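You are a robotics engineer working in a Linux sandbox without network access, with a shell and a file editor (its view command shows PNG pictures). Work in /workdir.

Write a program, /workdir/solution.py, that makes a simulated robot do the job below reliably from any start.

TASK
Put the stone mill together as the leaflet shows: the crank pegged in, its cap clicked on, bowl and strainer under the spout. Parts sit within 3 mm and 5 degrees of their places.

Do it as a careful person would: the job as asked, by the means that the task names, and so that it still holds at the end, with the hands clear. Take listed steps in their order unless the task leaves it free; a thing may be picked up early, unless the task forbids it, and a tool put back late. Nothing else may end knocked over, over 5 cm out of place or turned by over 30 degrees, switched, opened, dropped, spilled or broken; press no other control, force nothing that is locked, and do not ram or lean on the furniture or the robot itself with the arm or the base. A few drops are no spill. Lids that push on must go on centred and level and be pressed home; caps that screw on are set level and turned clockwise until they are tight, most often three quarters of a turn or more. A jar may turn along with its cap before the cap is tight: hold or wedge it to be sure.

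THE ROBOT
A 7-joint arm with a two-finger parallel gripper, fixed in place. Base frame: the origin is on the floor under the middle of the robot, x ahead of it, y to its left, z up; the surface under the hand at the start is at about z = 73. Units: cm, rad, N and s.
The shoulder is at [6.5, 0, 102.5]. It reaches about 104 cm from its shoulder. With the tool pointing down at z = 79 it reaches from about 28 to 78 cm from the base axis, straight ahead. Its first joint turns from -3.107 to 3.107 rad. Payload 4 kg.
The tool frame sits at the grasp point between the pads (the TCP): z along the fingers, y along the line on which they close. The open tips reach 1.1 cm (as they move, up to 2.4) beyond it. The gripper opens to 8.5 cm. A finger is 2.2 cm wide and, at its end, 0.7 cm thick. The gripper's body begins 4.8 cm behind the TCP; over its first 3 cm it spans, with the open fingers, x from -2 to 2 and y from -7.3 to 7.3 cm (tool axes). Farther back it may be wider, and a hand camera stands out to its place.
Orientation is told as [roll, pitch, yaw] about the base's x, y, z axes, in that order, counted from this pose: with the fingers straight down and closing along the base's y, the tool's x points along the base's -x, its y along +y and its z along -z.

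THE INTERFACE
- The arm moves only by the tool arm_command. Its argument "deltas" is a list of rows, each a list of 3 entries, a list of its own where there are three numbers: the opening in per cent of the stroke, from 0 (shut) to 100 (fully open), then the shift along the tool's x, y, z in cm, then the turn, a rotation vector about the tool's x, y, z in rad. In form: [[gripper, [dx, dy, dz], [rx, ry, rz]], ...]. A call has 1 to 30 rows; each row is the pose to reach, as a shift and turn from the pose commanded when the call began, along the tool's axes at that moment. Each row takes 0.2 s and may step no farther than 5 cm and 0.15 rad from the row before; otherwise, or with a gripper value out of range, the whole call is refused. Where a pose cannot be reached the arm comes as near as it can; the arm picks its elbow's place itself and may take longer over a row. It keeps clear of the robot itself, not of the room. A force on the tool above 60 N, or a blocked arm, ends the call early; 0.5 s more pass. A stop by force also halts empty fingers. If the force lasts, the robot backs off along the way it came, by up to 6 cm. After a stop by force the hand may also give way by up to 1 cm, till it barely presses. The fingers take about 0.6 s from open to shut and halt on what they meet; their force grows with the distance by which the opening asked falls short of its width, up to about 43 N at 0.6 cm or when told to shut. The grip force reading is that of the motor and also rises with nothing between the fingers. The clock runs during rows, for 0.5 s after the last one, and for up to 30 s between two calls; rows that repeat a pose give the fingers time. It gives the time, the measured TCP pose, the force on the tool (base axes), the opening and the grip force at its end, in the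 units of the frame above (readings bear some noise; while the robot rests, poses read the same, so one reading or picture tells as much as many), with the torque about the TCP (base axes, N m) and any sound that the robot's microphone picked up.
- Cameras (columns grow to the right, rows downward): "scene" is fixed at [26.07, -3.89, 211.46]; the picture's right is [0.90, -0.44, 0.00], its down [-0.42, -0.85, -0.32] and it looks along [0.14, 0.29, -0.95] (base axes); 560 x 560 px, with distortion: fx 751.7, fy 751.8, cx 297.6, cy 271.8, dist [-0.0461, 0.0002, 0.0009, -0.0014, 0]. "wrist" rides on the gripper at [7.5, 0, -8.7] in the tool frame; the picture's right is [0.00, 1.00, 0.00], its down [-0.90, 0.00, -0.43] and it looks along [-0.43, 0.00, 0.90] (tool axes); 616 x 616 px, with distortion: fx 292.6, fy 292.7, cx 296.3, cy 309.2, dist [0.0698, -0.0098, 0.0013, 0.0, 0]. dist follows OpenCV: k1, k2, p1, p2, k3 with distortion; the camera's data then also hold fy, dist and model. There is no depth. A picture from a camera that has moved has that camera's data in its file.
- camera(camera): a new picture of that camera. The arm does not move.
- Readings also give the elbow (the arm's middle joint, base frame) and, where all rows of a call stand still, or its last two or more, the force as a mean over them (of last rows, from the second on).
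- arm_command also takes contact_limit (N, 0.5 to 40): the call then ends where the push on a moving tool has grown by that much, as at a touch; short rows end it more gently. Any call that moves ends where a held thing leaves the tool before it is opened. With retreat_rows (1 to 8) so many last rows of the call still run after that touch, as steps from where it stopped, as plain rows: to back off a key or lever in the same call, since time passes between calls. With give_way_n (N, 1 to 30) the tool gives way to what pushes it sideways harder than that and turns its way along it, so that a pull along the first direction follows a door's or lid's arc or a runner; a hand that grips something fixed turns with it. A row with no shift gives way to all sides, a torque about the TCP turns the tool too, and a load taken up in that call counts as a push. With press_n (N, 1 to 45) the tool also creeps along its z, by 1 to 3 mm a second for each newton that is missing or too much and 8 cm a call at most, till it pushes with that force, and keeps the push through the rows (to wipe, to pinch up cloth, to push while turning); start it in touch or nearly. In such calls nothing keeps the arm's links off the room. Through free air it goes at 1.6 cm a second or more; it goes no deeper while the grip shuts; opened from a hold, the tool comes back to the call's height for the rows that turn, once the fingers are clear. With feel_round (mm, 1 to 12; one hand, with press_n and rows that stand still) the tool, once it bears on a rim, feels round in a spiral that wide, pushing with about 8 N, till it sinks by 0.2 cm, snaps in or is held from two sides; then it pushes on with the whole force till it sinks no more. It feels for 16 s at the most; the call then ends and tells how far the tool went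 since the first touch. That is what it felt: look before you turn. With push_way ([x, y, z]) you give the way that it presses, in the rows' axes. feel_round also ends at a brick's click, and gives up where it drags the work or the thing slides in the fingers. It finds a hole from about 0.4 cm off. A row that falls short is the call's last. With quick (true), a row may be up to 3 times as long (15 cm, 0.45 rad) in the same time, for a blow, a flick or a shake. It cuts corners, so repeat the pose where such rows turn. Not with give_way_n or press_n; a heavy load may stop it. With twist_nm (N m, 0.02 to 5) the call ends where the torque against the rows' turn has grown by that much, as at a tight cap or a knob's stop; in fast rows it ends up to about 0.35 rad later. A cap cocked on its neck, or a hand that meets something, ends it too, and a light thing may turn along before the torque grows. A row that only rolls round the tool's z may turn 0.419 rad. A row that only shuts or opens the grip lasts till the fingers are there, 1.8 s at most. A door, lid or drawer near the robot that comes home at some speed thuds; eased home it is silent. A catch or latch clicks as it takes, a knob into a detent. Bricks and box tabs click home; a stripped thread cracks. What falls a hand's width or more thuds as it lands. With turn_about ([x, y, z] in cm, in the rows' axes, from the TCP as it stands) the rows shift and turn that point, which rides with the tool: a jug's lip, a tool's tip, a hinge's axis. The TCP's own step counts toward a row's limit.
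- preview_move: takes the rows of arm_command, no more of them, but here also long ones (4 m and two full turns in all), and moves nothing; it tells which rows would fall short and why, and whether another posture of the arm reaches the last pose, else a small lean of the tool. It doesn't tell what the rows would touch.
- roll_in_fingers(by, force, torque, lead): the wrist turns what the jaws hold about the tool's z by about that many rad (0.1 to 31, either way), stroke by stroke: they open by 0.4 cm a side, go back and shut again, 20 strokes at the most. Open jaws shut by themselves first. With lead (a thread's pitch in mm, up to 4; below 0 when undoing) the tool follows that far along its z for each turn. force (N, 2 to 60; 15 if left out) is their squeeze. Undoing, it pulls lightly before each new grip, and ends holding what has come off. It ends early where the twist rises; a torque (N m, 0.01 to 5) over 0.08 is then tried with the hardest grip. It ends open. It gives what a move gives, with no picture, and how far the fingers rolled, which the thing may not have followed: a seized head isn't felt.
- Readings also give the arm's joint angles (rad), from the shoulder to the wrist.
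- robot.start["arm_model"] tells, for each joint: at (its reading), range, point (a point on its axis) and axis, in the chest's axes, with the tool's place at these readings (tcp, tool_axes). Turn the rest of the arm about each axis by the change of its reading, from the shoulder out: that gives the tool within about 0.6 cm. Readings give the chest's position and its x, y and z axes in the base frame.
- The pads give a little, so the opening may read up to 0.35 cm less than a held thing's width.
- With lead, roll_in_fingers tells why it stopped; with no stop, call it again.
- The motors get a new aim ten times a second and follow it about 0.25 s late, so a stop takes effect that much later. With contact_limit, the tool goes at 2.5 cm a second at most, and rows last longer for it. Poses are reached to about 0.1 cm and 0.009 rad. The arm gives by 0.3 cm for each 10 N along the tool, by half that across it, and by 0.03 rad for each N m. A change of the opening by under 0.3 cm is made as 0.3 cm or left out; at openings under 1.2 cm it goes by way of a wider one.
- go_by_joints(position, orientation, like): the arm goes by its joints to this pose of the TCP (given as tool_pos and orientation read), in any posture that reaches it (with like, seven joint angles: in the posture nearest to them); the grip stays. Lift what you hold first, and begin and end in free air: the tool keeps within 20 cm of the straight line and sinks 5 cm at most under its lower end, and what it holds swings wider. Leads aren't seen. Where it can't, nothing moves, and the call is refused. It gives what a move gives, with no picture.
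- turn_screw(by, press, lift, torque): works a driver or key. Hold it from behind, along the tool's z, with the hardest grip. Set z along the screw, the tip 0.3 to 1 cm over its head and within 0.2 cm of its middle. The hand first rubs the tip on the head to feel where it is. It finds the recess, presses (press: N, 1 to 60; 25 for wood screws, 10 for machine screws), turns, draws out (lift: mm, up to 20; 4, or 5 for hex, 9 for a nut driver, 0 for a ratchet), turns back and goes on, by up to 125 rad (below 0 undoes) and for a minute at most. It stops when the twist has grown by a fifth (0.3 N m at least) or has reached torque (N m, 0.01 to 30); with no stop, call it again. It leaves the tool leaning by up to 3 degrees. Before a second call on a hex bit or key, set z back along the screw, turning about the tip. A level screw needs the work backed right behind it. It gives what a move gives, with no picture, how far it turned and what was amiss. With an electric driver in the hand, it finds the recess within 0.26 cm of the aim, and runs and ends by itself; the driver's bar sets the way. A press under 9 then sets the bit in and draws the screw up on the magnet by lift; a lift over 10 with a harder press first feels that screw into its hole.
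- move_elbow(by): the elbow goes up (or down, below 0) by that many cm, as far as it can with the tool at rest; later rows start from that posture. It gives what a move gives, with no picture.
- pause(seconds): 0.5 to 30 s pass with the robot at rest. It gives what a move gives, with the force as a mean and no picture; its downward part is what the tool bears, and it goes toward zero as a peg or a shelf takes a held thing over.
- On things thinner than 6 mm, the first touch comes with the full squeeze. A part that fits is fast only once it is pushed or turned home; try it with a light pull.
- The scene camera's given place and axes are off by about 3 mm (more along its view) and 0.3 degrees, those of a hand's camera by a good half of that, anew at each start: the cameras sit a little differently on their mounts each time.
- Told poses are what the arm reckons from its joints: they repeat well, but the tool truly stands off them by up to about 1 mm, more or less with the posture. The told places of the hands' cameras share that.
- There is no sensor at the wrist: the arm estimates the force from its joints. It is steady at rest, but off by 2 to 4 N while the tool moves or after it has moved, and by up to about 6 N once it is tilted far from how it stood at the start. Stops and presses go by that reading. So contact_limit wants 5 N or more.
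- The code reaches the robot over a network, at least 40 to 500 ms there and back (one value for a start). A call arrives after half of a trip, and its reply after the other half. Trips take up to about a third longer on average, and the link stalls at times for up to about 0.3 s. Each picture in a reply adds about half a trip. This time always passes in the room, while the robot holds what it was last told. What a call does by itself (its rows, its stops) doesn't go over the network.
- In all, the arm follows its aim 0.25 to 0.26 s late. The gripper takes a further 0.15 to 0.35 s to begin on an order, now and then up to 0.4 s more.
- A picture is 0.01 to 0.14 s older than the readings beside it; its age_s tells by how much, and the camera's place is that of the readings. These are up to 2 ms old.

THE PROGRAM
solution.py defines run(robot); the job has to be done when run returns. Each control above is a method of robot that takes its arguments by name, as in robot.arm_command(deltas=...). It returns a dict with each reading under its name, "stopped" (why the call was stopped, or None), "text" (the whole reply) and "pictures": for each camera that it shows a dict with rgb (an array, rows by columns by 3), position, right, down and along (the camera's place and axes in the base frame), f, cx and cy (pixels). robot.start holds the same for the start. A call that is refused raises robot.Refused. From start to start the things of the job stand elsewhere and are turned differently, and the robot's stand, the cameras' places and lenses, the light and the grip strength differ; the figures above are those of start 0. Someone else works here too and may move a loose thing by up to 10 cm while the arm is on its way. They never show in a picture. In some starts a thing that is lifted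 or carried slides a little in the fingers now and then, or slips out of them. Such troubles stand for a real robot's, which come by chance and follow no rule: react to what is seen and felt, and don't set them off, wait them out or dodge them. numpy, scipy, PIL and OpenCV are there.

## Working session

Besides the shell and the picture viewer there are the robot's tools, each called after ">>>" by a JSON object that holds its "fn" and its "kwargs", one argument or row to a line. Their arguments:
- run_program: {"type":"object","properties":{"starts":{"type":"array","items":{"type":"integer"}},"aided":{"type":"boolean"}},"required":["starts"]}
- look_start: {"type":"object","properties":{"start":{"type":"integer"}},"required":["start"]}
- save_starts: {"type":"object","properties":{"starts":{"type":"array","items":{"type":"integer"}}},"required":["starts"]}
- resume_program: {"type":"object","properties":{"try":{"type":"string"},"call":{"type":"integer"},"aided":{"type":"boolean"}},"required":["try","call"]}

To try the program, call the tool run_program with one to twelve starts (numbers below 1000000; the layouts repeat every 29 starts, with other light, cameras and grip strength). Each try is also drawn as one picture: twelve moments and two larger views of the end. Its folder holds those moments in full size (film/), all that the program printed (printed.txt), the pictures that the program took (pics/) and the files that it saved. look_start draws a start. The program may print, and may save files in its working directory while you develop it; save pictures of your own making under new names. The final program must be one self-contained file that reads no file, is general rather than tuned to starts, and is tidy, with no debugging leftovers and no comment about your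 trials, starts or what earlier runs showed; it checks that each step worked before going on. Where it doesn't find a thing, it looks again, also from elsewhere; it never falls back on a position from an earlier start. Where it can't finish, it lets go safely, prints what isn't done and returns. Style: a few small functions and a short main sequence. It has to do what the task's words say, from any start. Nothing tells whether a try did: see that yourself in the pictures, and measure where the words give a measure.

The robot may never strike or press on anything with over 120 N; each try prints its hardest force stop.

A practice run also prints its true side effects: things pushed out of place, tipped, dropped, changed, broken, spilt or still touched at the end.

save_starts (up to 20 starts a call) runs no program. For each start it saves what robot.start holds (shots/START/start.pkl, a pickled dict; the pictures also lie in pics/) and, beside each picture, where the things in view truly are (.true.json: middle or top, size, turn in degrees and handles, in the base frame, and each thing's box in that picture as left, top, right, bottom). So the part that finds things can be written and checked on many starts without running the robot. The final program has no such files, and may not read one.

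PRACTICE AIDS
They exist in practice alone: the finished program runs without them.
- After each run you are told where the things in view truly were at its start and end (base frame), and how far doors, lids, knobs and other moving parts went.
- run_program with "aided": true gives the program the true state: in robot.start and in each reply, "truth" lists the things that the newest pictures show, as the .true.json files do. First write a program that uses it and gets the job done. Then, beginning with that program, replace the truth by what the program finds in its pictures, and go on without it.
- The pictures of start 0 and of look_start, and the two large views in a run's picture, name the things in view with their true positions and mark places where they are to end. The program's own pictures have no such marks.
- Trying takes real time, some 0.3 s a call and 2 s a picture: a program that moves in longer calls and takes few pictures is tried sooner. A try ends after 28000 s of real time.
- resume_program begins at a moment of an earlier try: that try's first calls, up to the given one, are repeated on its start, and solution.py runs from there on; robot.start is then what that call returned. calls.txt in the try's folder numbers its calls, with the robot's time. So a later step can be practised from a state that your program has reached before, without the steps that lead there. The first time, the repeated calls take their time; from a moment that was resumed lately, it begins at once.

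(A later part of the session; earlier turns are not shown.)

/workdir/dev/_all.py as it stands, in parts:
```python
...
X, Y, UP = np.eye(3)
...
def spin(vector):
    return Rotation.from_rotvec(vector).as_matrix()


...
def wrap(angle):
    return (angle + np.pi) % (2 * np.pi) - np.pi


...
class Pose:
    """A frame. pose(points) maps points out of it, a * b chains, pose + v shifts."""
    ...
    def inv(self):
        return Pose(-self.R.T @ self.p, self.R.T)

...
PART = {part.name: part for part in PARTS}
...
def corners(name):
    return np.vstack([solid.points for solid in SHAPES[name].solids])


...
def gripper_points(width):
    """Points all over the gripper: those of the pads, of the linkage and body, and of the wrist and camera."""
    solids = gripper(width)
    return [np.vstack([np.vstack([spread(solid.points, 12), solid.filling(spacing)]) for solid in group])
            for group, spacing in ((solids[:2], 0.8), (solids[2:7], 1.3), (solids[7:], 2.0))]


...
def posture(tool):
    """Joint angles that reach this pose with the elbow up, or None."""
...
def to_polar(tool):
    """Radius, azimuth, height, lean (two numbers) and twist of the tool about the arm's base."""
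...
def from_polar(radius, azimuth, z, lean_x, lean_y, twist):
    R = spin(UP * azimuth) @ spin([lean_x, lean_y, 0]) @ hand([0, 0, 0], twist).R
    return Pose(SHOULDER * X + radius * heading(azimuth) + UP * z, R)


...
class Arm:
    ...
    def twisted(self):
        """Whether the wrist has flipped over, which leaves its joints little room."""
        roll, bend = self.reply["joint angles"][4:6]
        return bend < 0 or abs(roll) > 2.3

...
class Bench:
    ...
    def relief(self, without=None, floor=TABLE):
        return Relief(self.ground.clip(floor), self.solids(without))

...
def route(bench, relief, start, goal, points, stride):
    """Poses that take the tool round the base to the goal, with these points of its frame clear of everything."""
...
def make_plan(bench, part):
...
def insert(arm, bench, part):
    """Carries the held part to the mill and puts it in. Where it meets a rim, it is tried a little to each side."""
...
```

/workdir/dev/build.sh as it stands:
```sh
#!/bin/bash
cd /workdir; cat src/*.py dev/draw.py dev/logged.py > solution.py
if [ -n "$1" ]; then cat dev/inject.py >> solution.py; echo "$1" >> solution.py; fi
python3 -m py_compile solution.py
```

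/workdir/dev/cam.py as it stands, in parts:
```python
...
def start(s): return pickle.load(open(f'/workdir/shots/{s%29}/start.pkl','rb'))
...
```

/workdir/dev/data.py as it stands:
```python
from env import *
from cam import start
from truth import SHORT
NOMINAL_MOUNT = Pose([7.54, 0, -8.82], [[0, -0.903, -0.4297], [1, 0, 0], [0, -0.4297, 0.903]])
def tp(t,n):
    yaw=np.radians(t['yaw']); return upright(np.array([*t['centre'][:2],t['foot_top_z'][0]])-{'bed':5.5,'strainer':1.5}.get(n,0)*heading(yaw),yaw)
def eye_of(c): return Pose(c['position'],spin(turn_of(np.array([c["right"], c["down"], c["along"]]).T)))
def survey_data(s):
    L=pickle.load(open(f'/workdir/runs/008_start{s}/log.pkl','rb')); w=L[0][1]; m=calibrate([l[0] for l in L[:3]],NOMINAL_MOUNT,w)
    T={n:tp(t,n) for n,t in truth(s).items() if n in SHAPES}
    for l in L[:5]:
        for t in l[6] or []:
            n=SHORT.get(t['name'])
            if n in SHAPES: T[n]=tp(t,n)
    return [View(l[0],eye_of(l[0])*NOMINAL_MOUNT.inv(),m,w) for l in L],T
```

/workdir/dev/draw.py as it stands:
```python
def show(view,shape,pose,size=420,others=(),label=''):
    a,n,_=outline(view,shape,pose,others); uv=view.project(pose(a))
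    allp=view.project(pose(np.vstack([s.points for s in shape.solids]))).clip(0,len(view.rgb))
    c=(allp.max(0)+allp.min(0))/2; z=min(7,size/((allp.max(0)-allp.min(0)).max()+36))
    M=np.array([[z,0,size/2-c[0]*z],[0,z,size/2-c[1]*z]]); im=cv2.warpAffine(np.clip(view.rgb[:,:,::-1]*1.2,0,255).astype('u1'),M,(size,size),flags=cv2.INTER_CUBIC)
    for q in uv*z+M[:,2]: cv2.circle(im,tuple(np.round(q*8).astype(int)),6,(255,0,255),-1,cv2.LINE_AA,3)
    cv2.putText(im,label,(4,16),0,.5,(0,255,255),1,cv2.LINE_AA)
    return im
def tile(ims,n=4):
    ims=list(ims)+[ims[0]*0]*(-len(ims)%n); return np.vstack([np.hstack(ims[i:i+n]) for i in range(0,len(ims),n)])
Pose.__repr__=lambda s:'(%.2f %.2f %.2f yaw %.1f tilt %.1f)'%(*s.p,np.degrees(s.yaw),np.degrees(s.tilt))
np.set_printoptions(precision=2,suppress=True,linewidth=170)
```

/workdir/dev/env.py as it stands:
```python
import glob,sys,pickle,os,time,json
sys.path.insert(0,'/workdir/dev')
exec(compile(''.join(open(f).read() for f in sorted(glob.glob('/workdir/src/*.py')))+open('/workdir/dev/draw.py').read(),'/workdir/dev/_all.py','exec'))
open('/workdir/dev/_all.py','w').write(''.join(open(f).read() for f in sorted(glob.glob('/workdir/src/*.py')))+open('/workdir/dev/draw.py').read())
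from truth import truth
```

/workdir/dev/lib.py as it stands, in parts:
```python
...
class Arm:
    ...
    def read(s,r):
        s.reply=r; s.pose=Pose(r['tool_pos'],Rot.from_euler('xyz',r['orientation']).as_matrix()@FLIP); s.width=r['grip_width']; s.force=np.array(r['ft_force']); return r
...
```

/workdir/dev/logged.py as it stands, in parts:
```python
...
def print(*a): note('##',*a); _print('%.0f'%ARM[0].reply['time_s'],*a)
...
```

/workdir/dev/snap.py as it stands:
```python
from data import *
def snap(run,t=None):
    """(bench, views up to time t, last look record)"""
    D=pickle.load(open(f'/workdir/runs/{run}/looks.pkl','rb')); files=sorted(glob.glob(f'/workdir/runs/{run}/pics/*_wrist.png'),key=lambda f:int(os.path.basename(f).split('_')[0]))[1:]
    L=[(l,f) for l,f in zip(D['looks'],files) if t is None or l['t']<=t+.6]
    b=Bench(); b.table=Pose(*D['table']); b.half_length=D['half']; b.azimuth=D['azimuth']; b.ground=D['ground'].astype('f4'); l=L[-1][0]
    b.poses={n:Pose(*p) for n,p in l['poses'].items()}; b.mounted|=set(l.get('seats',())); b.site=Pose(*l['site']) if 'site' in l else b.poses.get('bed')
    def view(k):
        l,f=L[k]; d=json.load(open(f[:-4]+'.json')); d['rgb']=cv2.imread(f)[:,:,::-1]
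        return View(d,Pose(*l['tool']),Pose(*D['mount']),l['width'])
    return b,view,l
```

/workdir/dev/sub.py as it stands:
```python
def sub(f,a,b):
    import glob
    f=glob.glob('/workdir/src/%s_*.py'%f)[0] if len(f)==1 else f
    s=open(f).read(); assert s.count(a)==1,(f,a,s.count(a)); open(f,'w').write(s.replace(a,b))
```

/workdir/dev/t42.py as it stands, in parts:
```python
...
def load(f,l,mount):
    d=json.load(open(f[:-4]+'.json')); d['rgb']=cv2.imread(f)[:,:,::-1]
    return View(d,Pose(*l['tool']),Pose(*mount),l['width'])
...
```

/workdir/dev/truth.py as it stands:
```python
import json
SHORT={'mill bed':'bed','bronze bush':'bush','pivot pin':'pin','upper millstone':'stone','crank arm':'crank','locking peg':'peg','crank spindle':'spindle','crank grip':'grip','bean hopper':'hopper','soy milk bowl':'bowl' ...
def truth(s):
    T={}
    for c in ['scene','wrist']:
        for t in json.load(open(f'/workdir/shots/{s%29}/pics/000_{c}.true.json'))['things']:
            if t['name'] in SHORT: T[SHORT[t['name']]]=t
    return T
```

```bash
cd /workdir; awk '$2>115 && $2<172' runs/045_start146/trace.txt | cut -c1-260; cat src/f_plan.py
```

```text
32 116.1 [39.61 42.29 76.02] F [ 2.1 -1.8  2.2] T [0.32 0.19 0.19] w 3.59  q [ 1.    0.83 -0.17  1.83  1.2   0.55  1.69]
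33 117.3 [39.6  42.28 75.94] F [ 2.2 -0.8  0.9] T [0.23 0.27 0.16] w 1.97  q [ 1.    0.83 -0.17  1.83  1.2   0.55  1.68]
34 118.5 [39.6  42.28 75.94] F [ 2.2 -0.9  0.8] T [0.23 0.26 0.14] w 1.97  q [ 1.    0.83 -0.17  1.83  1.2   0.55  1.68]
35 125.5 [40.72 35.77 79.67] F [2.  0.5 0.2] T [0.09 0.22 0.06] w 1.97  q [ 1.07  0.69 -0.01  2.01  1.27  0.48  1.18]
36 126.9 [40.86 35.21 79.73] F [2.1 0.  1.6] T [ 0.25  0.28 -0.03] w 1.97  q [1.09 0.69 0.03 2.03 1.31 0.47 1.04]
37 129.3 [40.98 33.14 79.68] F [ 1.3  1.3 -0.3] T [-0.06  0.01 -0.04] w 1.97  q [1.24 0.71 0.19 2.14 1.62 0.44 0.13]
38 132.1 [41.03 31.64 79.78] F [ 2.3  0.2 -1.6] T [ 0.09 -0.08  0.11] w 1.97  q [ 1.25  0.75  0.14  2.21  1.81  0.61 -0.74]
39 134.5 [41.01 30.56 79.73] F [ 2.5 -1.1  2.6] T [0.28 0.38 0.21] w 1.97  q [ 1.23  0.81  0.04  2.27  1.9   0.8  -1.38]
40 136.9 [41.04 29.61 79.77] F [ 1.8 -0.9  0. ] T [0.11 0.08 0.26] w 1.97  q [ 1.22  0.9  -0.04  2.31  1.94  1.02 -2.09]
41 139.2 [41.05 28.77 79.35] F [ 3.  -0.1  1.3] T [0.11 0.19 0.15] w 1.97  q [ 1.23  1.01 -0.09  2.31  1.92  1.2  -2.76]
42 141.4 [40.99 28.22 78.45] F [ 0.5 -1.5  2.3] T [0.27 0.25 0.42] w 1.97 ['out of reach, approached as far as the arm can: row 6 (row 6: joint 6, 7 at its end (1 is at the shoulder); short by 0.2 cm and 0.05 rad)'] q [ 0.73  1.4  -0.79  2.29  2.04  2.05 -3.06
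43 144.0 [40.92 28.61 78.44] F [1.6 0.3 0.7] T [0.11 0.04 0.25] w 1.97  q [ 0.59  1.16 -0.79  2.41  2.14  1.65 -2.71]
44 146.1 [40.9  28.65 78.44] F [ 0.1  0.9 -0.9] T [ 0.04 -0.26  0.09] w 1.97 ['out of reach, approached as far as the arm can: row 1'] q [ 0.98  0.95 -0.24  2.42  2.18  1.2  -3.  ]
45 148.1 [40.83 29.   78.66] F [ 0.   0.3 -0.8] T [ 0.15 -0.29  0.04] w 1.97  q [ 0.7   0.78 -0.3   2.45  2.48  0.9  -2.7 ]
46 150.3 [40.72 29.58 78.84] F [-1.  -0.4  0.6] T [ 0.1  -0.2  -0.09] w 1.97  q [ 0.32  0.71 -0.47  2.37  2.71  0.51 -2.36]
47 151.7 [40.69 29.56 78.81] F [1.  0.2 0.4] T [ 0.12  0.04 -0.03] w 1.97 ['out of reach, approached as far as the arm can: row 1'] q [ 0.38  0.69 -0.38  2.37  2.8   0.49 -2.47]
48 153.5 [40.55 30.17 78.82] F [-1.8  0.  -2.2] T [ 0.19 -0.3  -0.12] w 1.97  q [-0.03  0.79 -0.66  2.2   2.99  0.07 -2.1 ]
49 154.6 [40.54 30.17 78.82] F [-1.9  0.  -2.1] T [ 0.19 -0.31 -0.12] w 1.97 ['out of reach, approached as far as the arm can: row 1'] q [-0.03  0.79 -0.66  2.2   2.99  0.07 -2.1 ]
50 156.6 [40.33 30.93 78.65] F [-3.8 -0.5 -1. ] T [ 0.17 -0.37 -0.53] w 1.97  q [-0.18  0.95 -0.71  1.97  2.76 -0.36 -1.45]
51 159.4 [40.31 30.94 78.68] F [-2.3 -1.2 -0.2] T [ 0.25 -0.33 -0.29] w 1.97 ['out of reach, approached as far as the arm can: row 1'] q [ 0.23  0.8  -0.09  1.98  2.   -0.7  -0.79]
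52 161.6 [40.03 31.93 78.26] F [-2.3 -0.6 -2.8] T [ 0.34 -0.21 -0.37] w 1.97  q [ 0.16  0.97 -0.12  1.76  2.19 -0.98 -0.69]
53 165.4 [39.3  34.23 78.28] F [-3.1 -0.1 -2. ] T [ 0.21 -0.22 -0.41] w 1.97  q [ 0.13  1.18 -0.2   1.48  2.32 -1.28 -0.56]
54 169.4 [38.37 36.45 76.96] F [-2.7 -2.4 -2.6] T [ 0.48 -0.11 -0.53] w 1.97  q [ 0.18  1.25 -0.21  1.4   2.34 -1.32 -0.54]
55 171.4 [38.4  36.55 75.49] F [-4.1 -2.2 -2.7] T [ 0.43 -0.15 -0.64] w 1.97  q [ 0.18  1.29 -0.21  1.37  2.34 -1.32 -0.53]
# ---------------------------------------------------------------- planning grasps and ways

LEANS = np.radians([0, 10, -10, 20, -20, 30, -30])
BOWL_SLOPE = 0.16
CLEARANCE = 2.5
DRAGGING = 2.0

# pose: the part's, turned to suit. grasp: the tool in the part's frame. width: between the fingers.
# The part is mounted, unless there is a target to set it down at or a shift to slide it by.
Plan = namedtuple("Plan", "cost pose grasp width target shift", defaults=[None] * 5)
NO_PLAN = Plan(np.inf)


def cheapest(plans):
    return min(plans, key=lambda plan: plan.cost, default=NO_PLAN)


def pinch(point, yaw, lean, width):
    """The tool pose that has the ends of the pads at this point."""
    return hand(point, yaw, lean) * Pose(UP * (0.5 - tip_reach(width)))


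def mounting_grasps(part):
    """Ways to hold a part so that it can go into its place."""
    def at(x, y, yaw, lean):
        return pinch([x, y, part.tips + 0.5 + 0.61 * abs(np.sin(lean))], yaw, lean, part.width)

    if part.name == "stone":
        x = (5 - part.width / 2) * (1 if part is STONE_BY_RIM else -1)
        return [at(x, 0, side * np.pi / 2, 0) for side in (-1, 1)]
    if part.name == "bowl":
        return [at(0, 4 * side, 0, lean).turned(-side * BOWL_SLOPE * X, np.array([0, 4 * side, 3.2]))
                for side in (-1, 1) for lean in LEANS]
    x = {"crank": -2.2, "strainer": 6.0}.get(part.name, 0)
    return [at(x, 0, yaw, lean) for yaw in (0, np.pi)[:1 + (part.name not in ROUND)] for lean in LEANS]


def turning_grasps(part):
    """Ways to hold a part by its waist from any side, or else by its ends, each with the width between the fingers."""
    waist, length = UP * part.waist, corners(part.name)[:, 2].max()
    grasps = [(pinch(waist, yaw, lean, part.width), part.width) for yaw in (0, np.pi) for lean in around(48)]
    if length < 7 and part.name != "hopper":
        grasps += [(Pose(UP * length / 2, spin(X * np.pi / 2)) * pinch([x, 0, 0], yaw, lean, length), length)
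                   for x in (0, 0.5, -0.5, 0.9, -0.9) for yaw in (0, np.pi)
                   for lean in around(1 if part.name in ROUND else 48)]
    return grasps


def opening_for(width):
    return width and min(OPEN, max(width + 1.6, 2.4))


def effort(bench, relief, tool, width, rise):
    """How awkward it is to have the tool here on a part this wide; endless if it cannot be."""
    joints = tool.R[2, 2] < -0.35 and abs(tool.R[2, 1]) < 0.3 and posture(tool + UP * rise) and posture(tool)
    if not joints:
        return np.inf
    pads, links, rest = map(tool, gripper_points(round(opening_for(width), 1)))
    pads = np.vstack([pads, tool(gripper_points(round(width, 1))[0])])
    if (max(relief.sunk(pads, 0.25) + 0.05, relief.sunk(links, 0.25) + 0.3, relief.sunk(rest, 0.75) + 0.5) > 0
            or bench.fouls_wall(rest) or bench.fouls_wall(rest + UP * 10)):
        return np.inf
    crowding = sum(np.clip(relief.sunk(points, margin) + room, 0, 1)
                   for points, margin, room in ((pads, 0.75, 0.1), (links, 0.75, 1), (links, 2.0, 0), (rest, 2.0, 2)))
    span, wrist_radius = span_to(tool + UP * rise), np.hypot(*(tool(-HAND * UP) - SHOULDER)[:2])
    strain = 0.1 * joints[6] ** 2 + 0.3 * joints[4] ** 2 + 0.3 * max(0, span - 70) + 0.3 * max(0, 26 - wrist_radius)
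    return crowding + strain + 1.5 * (np.pi - tool.tilt)


def overload(tool):
    """The cost of holding the stone with the tool here. Far out, the shoulder cannot bear it."""
    return 0.4 * max(0, to_polar(tool)[0] - 64) ** 2


def best_stone_place(bench, relief, part, grasp):
    """The stone may go on turned, to spare shoulder and wrist. It is then turned home, with a new grasp if need be."""
    plans = []
    for sense in (1, -1):
        blocked = False
        for angle in around(24)[:13]:
            pose = bench.place_of(part) * upright([0, 0, 0], sense * angle)
            blocked |= effort(bench, relief, pose * grasp, part.width, 0) == np.inf
            cost = effort(bench, relief, pose * grasp, part.width, part.depth + 1) + overload(pose * grasp)
            plans.append(Plan(cost + angle + (angle > 0) + 4 * blocked, pose))
    return cheapest(plans)


def free_turn(bench, tool, width, angle):
    """The turn nearest to this angle, either way round, that the tool can give the stone on its pin."""
    relief, reached = bench.relief(without="stone"), []
    for goal in (angle, angle - 2 * np.pi * np.sign(angle)):
        turns = np.linspace(0, goal, int(abs(goal) / 0.13) + 2)
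        free = [effort(bench, relief, tool.turned(UP * turn, bench.poses["stone"].p), width, 0) < np.inf
                for turn in turns[1:-1]]
        if all(free):
            return goal
        reached.append(turns[free.index(False)])
    return min(reached, key=lambda turn: abs(wrap(angle - turn)))


def best_place(bench, relief, part, grasp):
    """The easiest turn of a part in its place for this grasp."""
    if part is PART["stone"]:
        return best_stone_place(bench, relief, part, grasp)
    rise = part.depth + 1 if part.way[2] else 0
    return cheapest(Plan(effort(bench, relief, pose * grasp, part.width, rise), pose)
                    for pose in equivalents(part.name, bench.place_of(part)))


def plan_mounting(bench, relief, part):
    """The grasp that serves best both where the part lies and where it goes."""
    best, poses = NO_PLAN, equivalents(part.name, bench.poses[part.name], flips=True)
    for grasp in mounting_grasps(part):
        taking = cheapest(Plan(effort(bench, relief, pose * grasp, part.width, 1), pose, grasp, part.width)
                          for pose in poses)
        if taking.cost < best.cost:
            blind = grasp.R[0, 0] * {"crank": -1, "strainer": 1}.get(part.name, 0) > 0
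            cost = taking.cost + 3 * blind + best_place(bench, relief, part, grasp).cost
            best = cheapest([best, taking._replace(cost=cost)])
    return best


def ways_to_lift(bench, relief, part, pose):
    """The easiest form of each turning grasp, drawn up where the pads would meet the table."""
    plans, poses = [], equivalents(part.name, pose, flips=True)
    for grasp, width in turning_grasps(part):
        options = []
        for each in poses:
            tool = each * grasp
            if tool.R[2, 2] < -0.35 and abs(tool.R[2, 1]) < 0.3:
                pads = tool(gripper_points(round(width, 1))[0])
                lift = max(0, relief.sunk(pads, 0.25) + 0.12)
                if pads[:, 2].min() + lift < each(UP * part.waist)[2] - 0.25:
                    tool += UP * lift
                    options.append(Plan(effort(bench, relief, tool, width, 3), each, each.inv() * tool, width))
        plans.append(cheapest(options))
    return [plan for plan in plans if plan.cost < np.inf]


def free_spots(bench, relief, near):
    """A few open places on the table that the arm reaches well."""
    spots = table_grid(1.0, radius=68)
    room = np.minimum(map_at(relief.gaps(TABLE + 0.05), spots), bench.depth(spots) - 3)
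    appeal = (room.clip(None, 11) - 0.03 * np.linalg.norm(spots - near, axis=1)
              - 0.3 * (abs(np.hypot(*(spots - SHOULDER)[:, :2].T) - 52) - 8).clip(0))
    chosen = []
    for _ in range(3):
        chosen.append(spots[appeal.argmax()])
        appeal[np.linalg.norm(spots - chosen[-1], axis=1) < 10] = -np.inf
    return chosen


def ways_down(bench, relief, plans, rests, spots):
    """The plans with each target at which their grasp can set the part down, easiest first."""
    targets = [(upright(spot, yaw) * rest, 0.5 * rank) for rank, spot in enumerate(spots)
               for rest in rests for yaw in around(16)]
    found = [cheapest(plan._replace(target=target, cost=plan.cost + extra
                                    + effort(bench, relief, target * plan.grasp + UP * 0.1, plan.width, 3))
                      for plan in plans) for target, extra in targets]
    return sorted((plan for plan in found if plan.cost < np.inf), key=lambda plan: plan.cost)


def plan_righting(bench, relief, part):
    """A move that stands the part up in an open place, or else one after which that can be done."""
    pose, rests = bench.poses[part.name], resting_poses(part.name)
    spots, plans = free_spots(bench, relief, pose.p), ways_to_lift(bench, relief, part, pose)
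    direct = cheapest(ways_down(bench, relief, plans, rests[:1], spots))
    if direct.cost < np.inf:
        return direct
    for plan in ways_down(bench, relief, plans, rests[1:], spots):
        if ways_down(bench, relief, ways_to_lift(bench, relief, part, plan.target), rests[:1], spots[:1]):
            return plan
    return NO_PLAN


def slides(relief, start):
    """The straight shifts toward the robot along which the stone meets nothing."""
    shifts = []
    for bearing in to_polar(start)[1] + np.radians(range(-75, 76, 15)):
        track = -heading(bearing) * np.arange(1.5, 17, 1.5)[:, None]
        clear = relief.sunk(ring(5, TABLE + 0.05, *start.p[:2]) + track[:, None], 0.75) < 0
        shifts += list(track[np.logical_and.accumulate(clear)])
    return shifts


def plan_hooking(bench, relief, part):
    """The open fingers hook behind the stone to draw it nearer, in two moves if need be."""
    def outlook(pose):
        lifting = min(effort(bench, relief, pose * grasp, part.width, 1) + overload(pose * grasp)
                      for grasp in mounting_grasps(part))
        return min([lifting] + [DRAGGING + 1 + overload(pose + 0.8 * shift) for shift in slides(relief, pose)])

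    stone, best = bench.poses["stone"], NO_PLAN
    for cost, shift in sorted(((outlook(stone + shift) + 0.05 * np.linalg.norm(shift), shift)
                               for shift in slides(relief, stone)), key=lambda pair: pair[0]):
        for lean in np.radians(range(0, 50, 5)) if DRAGGING + cost < best.cost else ():
            behind = upright(stone.p, np.arctan2(-shift[1], -shift[0]))
            tool = behind * hand([5.3, 0, 5.3], 0, lean) * Pose([1.1, 0, 2 - tip_reach(5)])
            hooking = np.mean([effort(bench, relief, tool + shift * k, 3.4, 2) for k in (0, 0.5, 1)])
            best = cheapest([best, Plan(DRAGGING + cost + hooking, stone, stone.inv() * tool, 3.4, shift=shift)])
    return best


def plan_sliding(bench, relief, part):
    """The shut fingers press on a part that is hemmed in or far out, and draw it into the open."""
    pose = bench.poses[part.name]
    body = pose(corners(part.name))
    gaps = relief.gaps(body[:, 2].min() + 0.5)
    shifts = np.array([heading(bearing) * np.arange(0, 8.5, 0.5)[:, None] for bearing in around(24)])
    moved = body + shifts[:, :, None]
    room = np.minimum(map_at(gaps, moved), bench.depth(moved) - 2).min(2)
    free = np.logical_and.accumulate(room > min(room[0, 0], 1) - CELL, axis=1)
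    far = (np.linalg.norm((pose.p + shifts - SHOULDER)[..., :2], axis=2) - 62).clip(0)
    gain = np.where(free, room.clip(None, 5) - 0.3 * far - 0.1 * np.linalg.norm(shifts, axis=2), -np.inf)
    shift = shifts.reshape(-1, 3)[gain.argmax()]
    spot = pose(UP * 0.5) if part.name in DISHES else np.r_[pose(middle(part.name))[:2], body[:, 2].max()]
    tools = [pinch(spot + UP * 0.5, yaw, lean, 0) for yaw in around(16) for lean in LEANS if shift.any()]
    return cheapest(Plan(sum(effort(bench, relief, tool + shift * k, 0, 2) for k in (0, 0.5, 1)),
                         pose, pose.inv() * tool, 0, shift=shift) for tool in tools)


def route(bench, relief, start, goal, points, stride):
    """Poses that take the tool round the base to the goal, with these points of its frame clear of everything."""
    a, b = to_polar(start), to_polar(goal)
    change = abs(b - a)
    count = int(max(np.hypot(change[0], change[1] * max(a[0], b[0])) / 2.2, (change[1] + change[3:].sum()) / 0.1)) + 2
    even, options = np.linspace(0, 1, count), []
    late, early = even ** 3, 1 - (1 - even) ** 3
    for swinging, turning, dip in ((even, even, 0), (even, late, 0), (even, early, 0), (late, even, 0),
                                   (early, even, 0), (even, even, 8), (even, even, 16)):
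        track = a + (b - a) * np.c_[even, swinging, even, turning, turning, turning]
        track[:, 0] -= dip * np.sin(np.pi * even)
        lifts = [relief.sunk(from_polar(*place)(points), 2.0) + CLEARANCE for place in track]
        floor = ndimage.maximum_filter1d(track[:, 2] + np.clip(lifts, 0, None), 3)
        track[:, 2] = np.minimum(np.maximum.accumulate(floor), np.maximum.accumulate(floor[::-1])[::-1])
        poses = [within_reach(from_polar(*place)) for place in track]
        faults = sum(bench.fouls_wall(pose(points)) + (not posture(pose)) for pose in poses)
        options.append((20 * faults + 0.3 * track[:, 2].max() + 0.1 * dip + (turning is not swinging), poses))
    poses = [start] + min(options, key=lambda option: option[0])[1] + [goal]
    return [within_reach(pose) for pair in zip(poses, poses[1:]) for pose in between(*pair, stride)]


def legs(poses):
    """Cuts a way into stretches on each of which the hand swings and turns but little."""
    angles = np.unwrap([to_polar(pose)[[1, 3, 4, 5]] for pose in poses], axis=0)
    stages = np.r_[0, abs(np.diff(angles, axis=0)).sum(1).cumsum()] // 0.7
    return [[pose for pose, stage in zip(poses, stages) if stage == number] for number in np.unique(stages)]
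```

View /workdir/runs/045_start146/film.png

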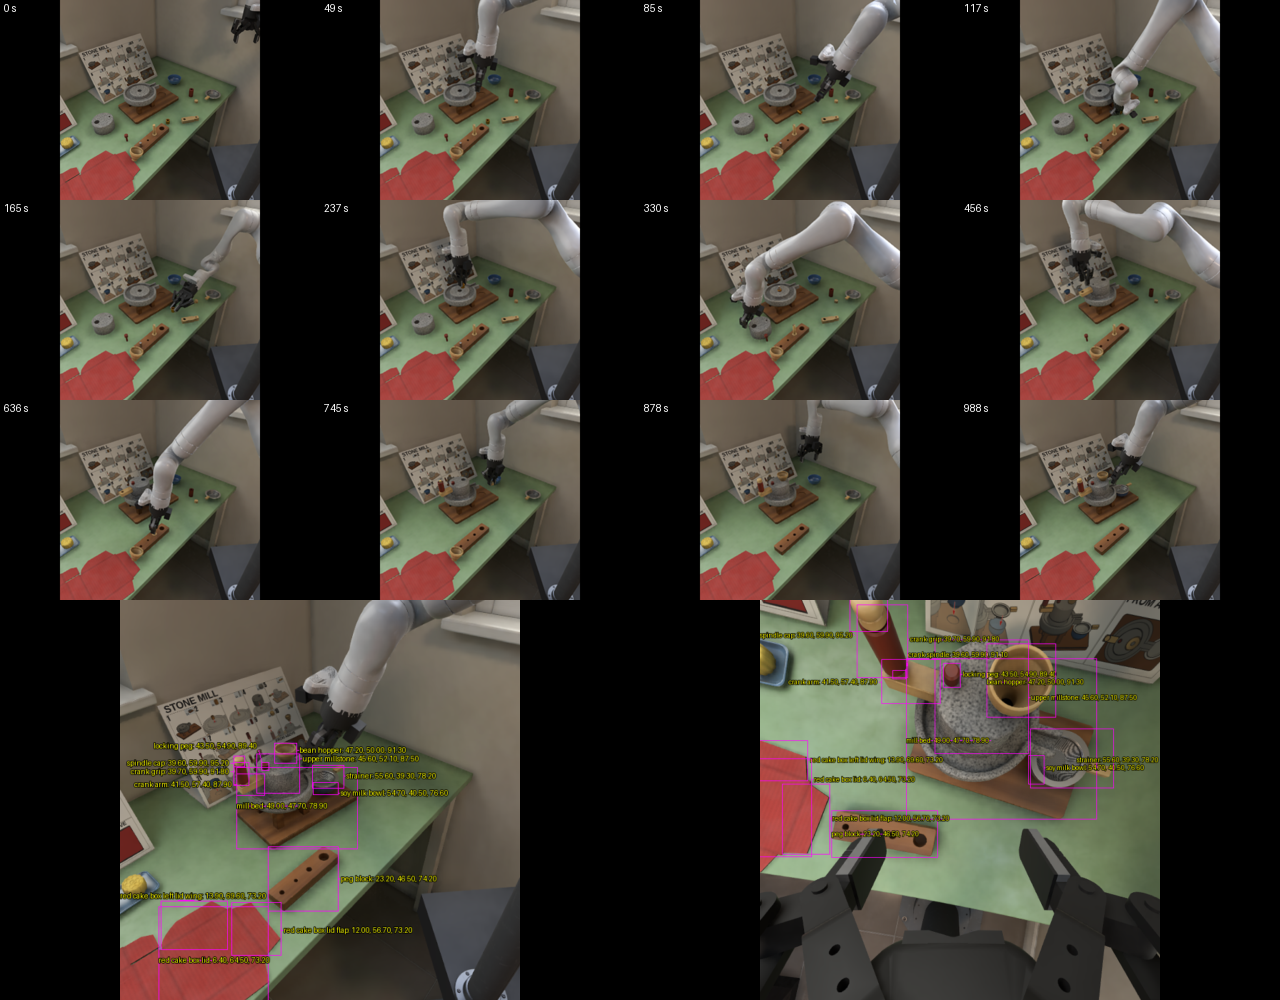

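```bash
cd /workdir/dev; cat > t52.py <<'EOF'
from env import *
rng=np.random.default_rng(0); D=[]
for _ in range(20000):
    a=rng.uniform(0,2*np.pi); l=rng.uniform(0,1.22)
    t=from_polar(rng.uniform(30,75),rng.uniform(-.5,1.1),rng.uniform(75,110),l*np.cos(a),l*np.sin(a),rng.uniform(-np.pi,np.pi))
    q=posture(t)
    if q: tau=to_polar(t)[5]; D.append((wrap(tau-q[6]),wrap(tau+q[6]),tau,q[6],l))
D=np.array(D); print(len(D),abs(D[:,0]).max(),abs(D[:,1]).max())
for k,s in ((0,1),(1,-1)):
    un=s*D[:,3]+D[:,k]; print(s,(abs(un-D[:,2])>1).mean(),(abs(un-D[:,2])>1)[D[:,4]<.55].mean())
from snap import *
b,view,l=snap('045_start146',112)
p=make_plan(b,PART['bush']); print(p.cost,p.target)
for t in (p.pose*p.grasp,p.target*p.grasp): print(to_polar(t),np.array(posture(t)))
EOF
python3 t52.py
```

```text
12363 3.1108664312307495 3.141248357344006
1 0.05920892987139044 0.013768858942434452
-1 0.3884979373938364 0.425809286655925
10.394036431342684 (43.00 28.00 73.00 yaw 180.0 tilt 0.0)
[54.    0.9  75.95 -0.31 -0.34  3.02] [1.11 0.81 0.   1.86 1.11 0.41 1.79]
[44.88  0.68 74.95 -0.74 -0.92 -0.68] [1.35 1.24 0.   2.26 1.92 1.28 2.78]
```

```bash
cd /workdir/dev; cat > /tmp/e2.py <<'EOF'
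import sys; sys.path.insert(0,'/workdir/dev')
from sub import sub
sub('d','''    return np.array([np.hypot(x, y), azimuth, tool.p[2], lean[0], lean[1], Pose(R=spin(-lean) @ R).yaw])
''','''    joints = posture(tool)
    wound = joints[4] + joints[6] if joints else 0
    twist = wound + wrap(Pose(R=spin(-lean) @ R).yaw - wound)
    return np.array([np.hypot(x, y), azimuth, tool.p[2], lean[0], lean[1], twist])
''')
sub('d','''    """Radius, azimuth, height, lean (two numbers) and twist of the tool about the arm's base."""''',
'''    """Radius, azimuth, height, lean (two numbers) and twist of the tool. The twist counts as the wrist is wound."""''')
EOF
python3 /tmp/e2.py; grep -n "to_polar" ../src/*.py; cat > t52.py <<'EOF'
from env import *
rng=np.random.default_rng(0); D=[]
for _ in range(20000):
    a=rng.uniform(0,2*np.pi); l=rng.uniform(0,1.22)
    t=from_polar(rng.uniform(30,75),rng.uniform(-.5,1.1),rng.uniform(75,110),l*np.cos(a),l*np.sin(a),rng.uniform(-np.pi,np.pi))
    q=posture(t)
    if q: tau=to_polar(t)[5]; D.append((tau-q[6]-q[4],tau,l))
D=np.array(D); print(len(D),abs(D[:,0]).max(),abs(D[D[:,2]<.55,0]).max(),(abs(D[:,1])>np.pi).mean())
from snap import *
b,view,l=snap('045_start146',112)
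p=make_plan(b,PART['bush']); print(p.cost,p.target)
for t in (p.pose*p.grasp,p.target*p.grasp): print(to_polar(t),np.array(posture(t)))
pts=np.vstack(list(gripper_points(2.0))+[p.grasp.inv()(corners('bush')[::3])])
R=route(b,b.relief(without='bush'),p.pose*p.grasp,p.target*p.grasp+UP*2,pts,3.)
for r in R[::4]: print(r.p,posture(r) and np.array(posture(r)))
EOF
python3 t52.py
```

```text
../src/d_arm.py:48:def to_polar(tool):
../src/f_plan.py:72:    return 0.4 * max(0, to_polar(tool)[0] - 64) ** 2
../src/f_plan.py:179:    for bearing in to_polar(start)[1] + np.radians(range(-75, 76, 15)):
../src/f_plan.py:224:    a, b = to_polar(start), to_polar(goal)
../src/f_plan.py:245:    angles = np.unwrap([to_polar(pose)[[1, 3, 4, 5]] for pose in poses], axis=0)
../src/g_steps.py:28:    tool = hand([0, 0, 0], to_polar(Pose(spot))[1], np.radians(25))
../src/g_steps.py:43:        radius, azimuth, z, _, _, twist = to_polar(arm.pose)
../src/g_steps.py:49:                travel(arm, bench, from_polar(radius, azimuth, TABLE + 37, 0, -lean, to_polar(arm.pose)[5]))
../src/g_steps.py:63:    radius, azimuth = to_polar(Pose(point))[:2]
../src/g_steps.py:82:    bench.azimuth = to_polar(eye * Pose(UP * (TABLE - eye.p[2]) / eye.R[2, 2]))[1] + 0.1
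../src/g_steps.py:84:    if (excess := to_polar(arm.pose)[1] - MAST_AZIMUTH + 0.2) > 0:
12363 1.2807725011218918 0.46166057626032986 0.059289816387608184
10.394036431342684 (43.00 28.00 73.00 yaw 180.0 tilt 0.0)
[54.    0.9  75.95 -0.31 -0.34  3.02] [1.11 0.81 0.   1.86 1.11 0.41 1.79]
[44.88  0.68 74.95 -0.74 -0.92  5.61] [1.35 1.24 0.   2.26 1.92 1.28 2.78]
[39.62 42.26 78.72] [1.11 0.75 0.   1.85 0.99 0.45 1.93]
[39.62 42.26 89.8 ] [1.11 0.54 0.   1.77 0.64 0.65 2.34]
[39.91 41.04 87.16] [1.12 0.57 0.   1.87 0.87 0.57 2.28]
[40.06 40.39 80.35] [1.13 0.71 0.   1.95 1.27 0.48 1.94]
[40.35 38.9  80.34] [1.15 0.71 0.   2.02 1.5  0.52 1.92]
[40.6  37.42 80.19] [1.17 0.73 0.   2.09 1.69 0.6  1.95]
[40.8  35.94 79.41] [1.2  0.78 0.   2.15 1.84 0.7  1.99]
[40.94 34.48 79.41] [1.22 0.82 0.   2.2  1.91 0.8  2.11]
[41.04 33.03 79.41] [1.25 0.87 0.   2.24 1.94 0.91 2.26]
[41.09 31.6  79.41] [1.28 0.93 0.   2.28 1.95 1.02 2.41]
[41.1  30.18 79.1 ] [1.31 1.01 0.   2.3  1.95 1.12 2.57]
[41.05 28.77 78.25] [1.33 1.1  0.   2.3  1.92 1.22 2.74]
```

```bash
cd /workdir/dev; cat > /tmp/e3.py <<'EOF'
import sys; sys.path.insert(0,'/workdir/dev')
from sub import sub
sub('d','def to_polar(tool):','def to_polar(tool, joints=None):')
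sub('d','    joints = posture(tool)\n    wound','    joints = joints or posture(tool)\n    wound')
sub('f','''def route(bench, relief, start, goal, points, stride):''','''def route(arm, bench, relief, goal, points, stride):''')
sub('f','''    a, b = to_polar(start), to_polar(goal)
''','''    a, b = to_polar(arm.pose, None if arm.twisted() else arm.reply["joint angles"]), to_polar(goal)
''')
sub('f','poses = [start] + min(options','poses = [arm.pose] + min(options')
sub('g','route(bench, relief, arm.pose, goal,','route(arm, bench, relief, goal,')
EOF
python3 /tmp/e3.py; cat > t53.py <<'EOF'
from env import *
import re
# residual between polar twist and real q5+q7 over all logged calls
for run in sorted(glob.glob('/workdir/runs/04[245]_start*')):
    D=pickle.load(open(run+'/looks.pkl','rb')); tr=open(run+'/trace.txt').read().strip().split('\n')
    Q={round(float(l.split()[1]),1):np.array(l.split(' q ')[-1].strip('[] ').split(),float) for l in tr}
    R=[]
    for l in D['looks']:
        q=Q[round(l['t'],1)]; t=Pose(*l['tool']); tau=to_polar(t,list(q))[5]; R.append((abs(tau-q[4]-q[6]),abs(tau-to_polar(t)[5])))
    print(run[-12:],np.max(R,0))
EOF
python3 t53.py; python3 -c "
import pickle;s=pickle.load(open('/workdir/shots/0/start.pkl','rb'));print(type(s['joint angles']))"
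```

```text
042_start112 [0.18 0.  ]
042_start115 [0.12 0.  ]
042_start117 [0.24 0.  ]
042_start123 [0.17 0.  ]
042_start124 [0.11 0.  ]
042_start125 [0.35 0.  ]
042_start126 [0.14 0.  ]
042_start127 [0.22 0.  ]
044_start128 [0.2 0. ]
044_start129 [0.18 0.  ]
044_start130 [0.15 0.  ]
044_start131 [0.12 0.  ]
044_start132 [0.1 0. ]
044_start133 [0.13 0.  ]
044_start134 [0.23 0.  ]
044_start135 [0.92 0.  ]
044_start136 [0.16 0.  ]
044_start137 [0.35 0.  ]
044_start138 [0.15 0.  ]
044_start139 [0.13 0.  ]
045_start135 [0.21 0.  ]
045_start136 [0.12 0.  ]
045_start140 [0.16 0.  ]
045_start141 [0.13 0.  ]
045_start142 [0.36 0.  ]
045_start143 [0.27 0.  ]
045_start144 [0.15 0.  ]
045_start145 [0.15 0.  ]
045_start146 [0.29 0.  ]
045_start147 [0.26 0.  ]
045_start148 [0.26 0.  ]
045_start149 [0.18 0.  ]
<class 'list'>
```

```bash
cd /workdir; cat src/*.py > /tmp/solution_046.py; dev/build.sh; echo "LIMIT=1900" >> solution.py
```

```text
(no output)
```

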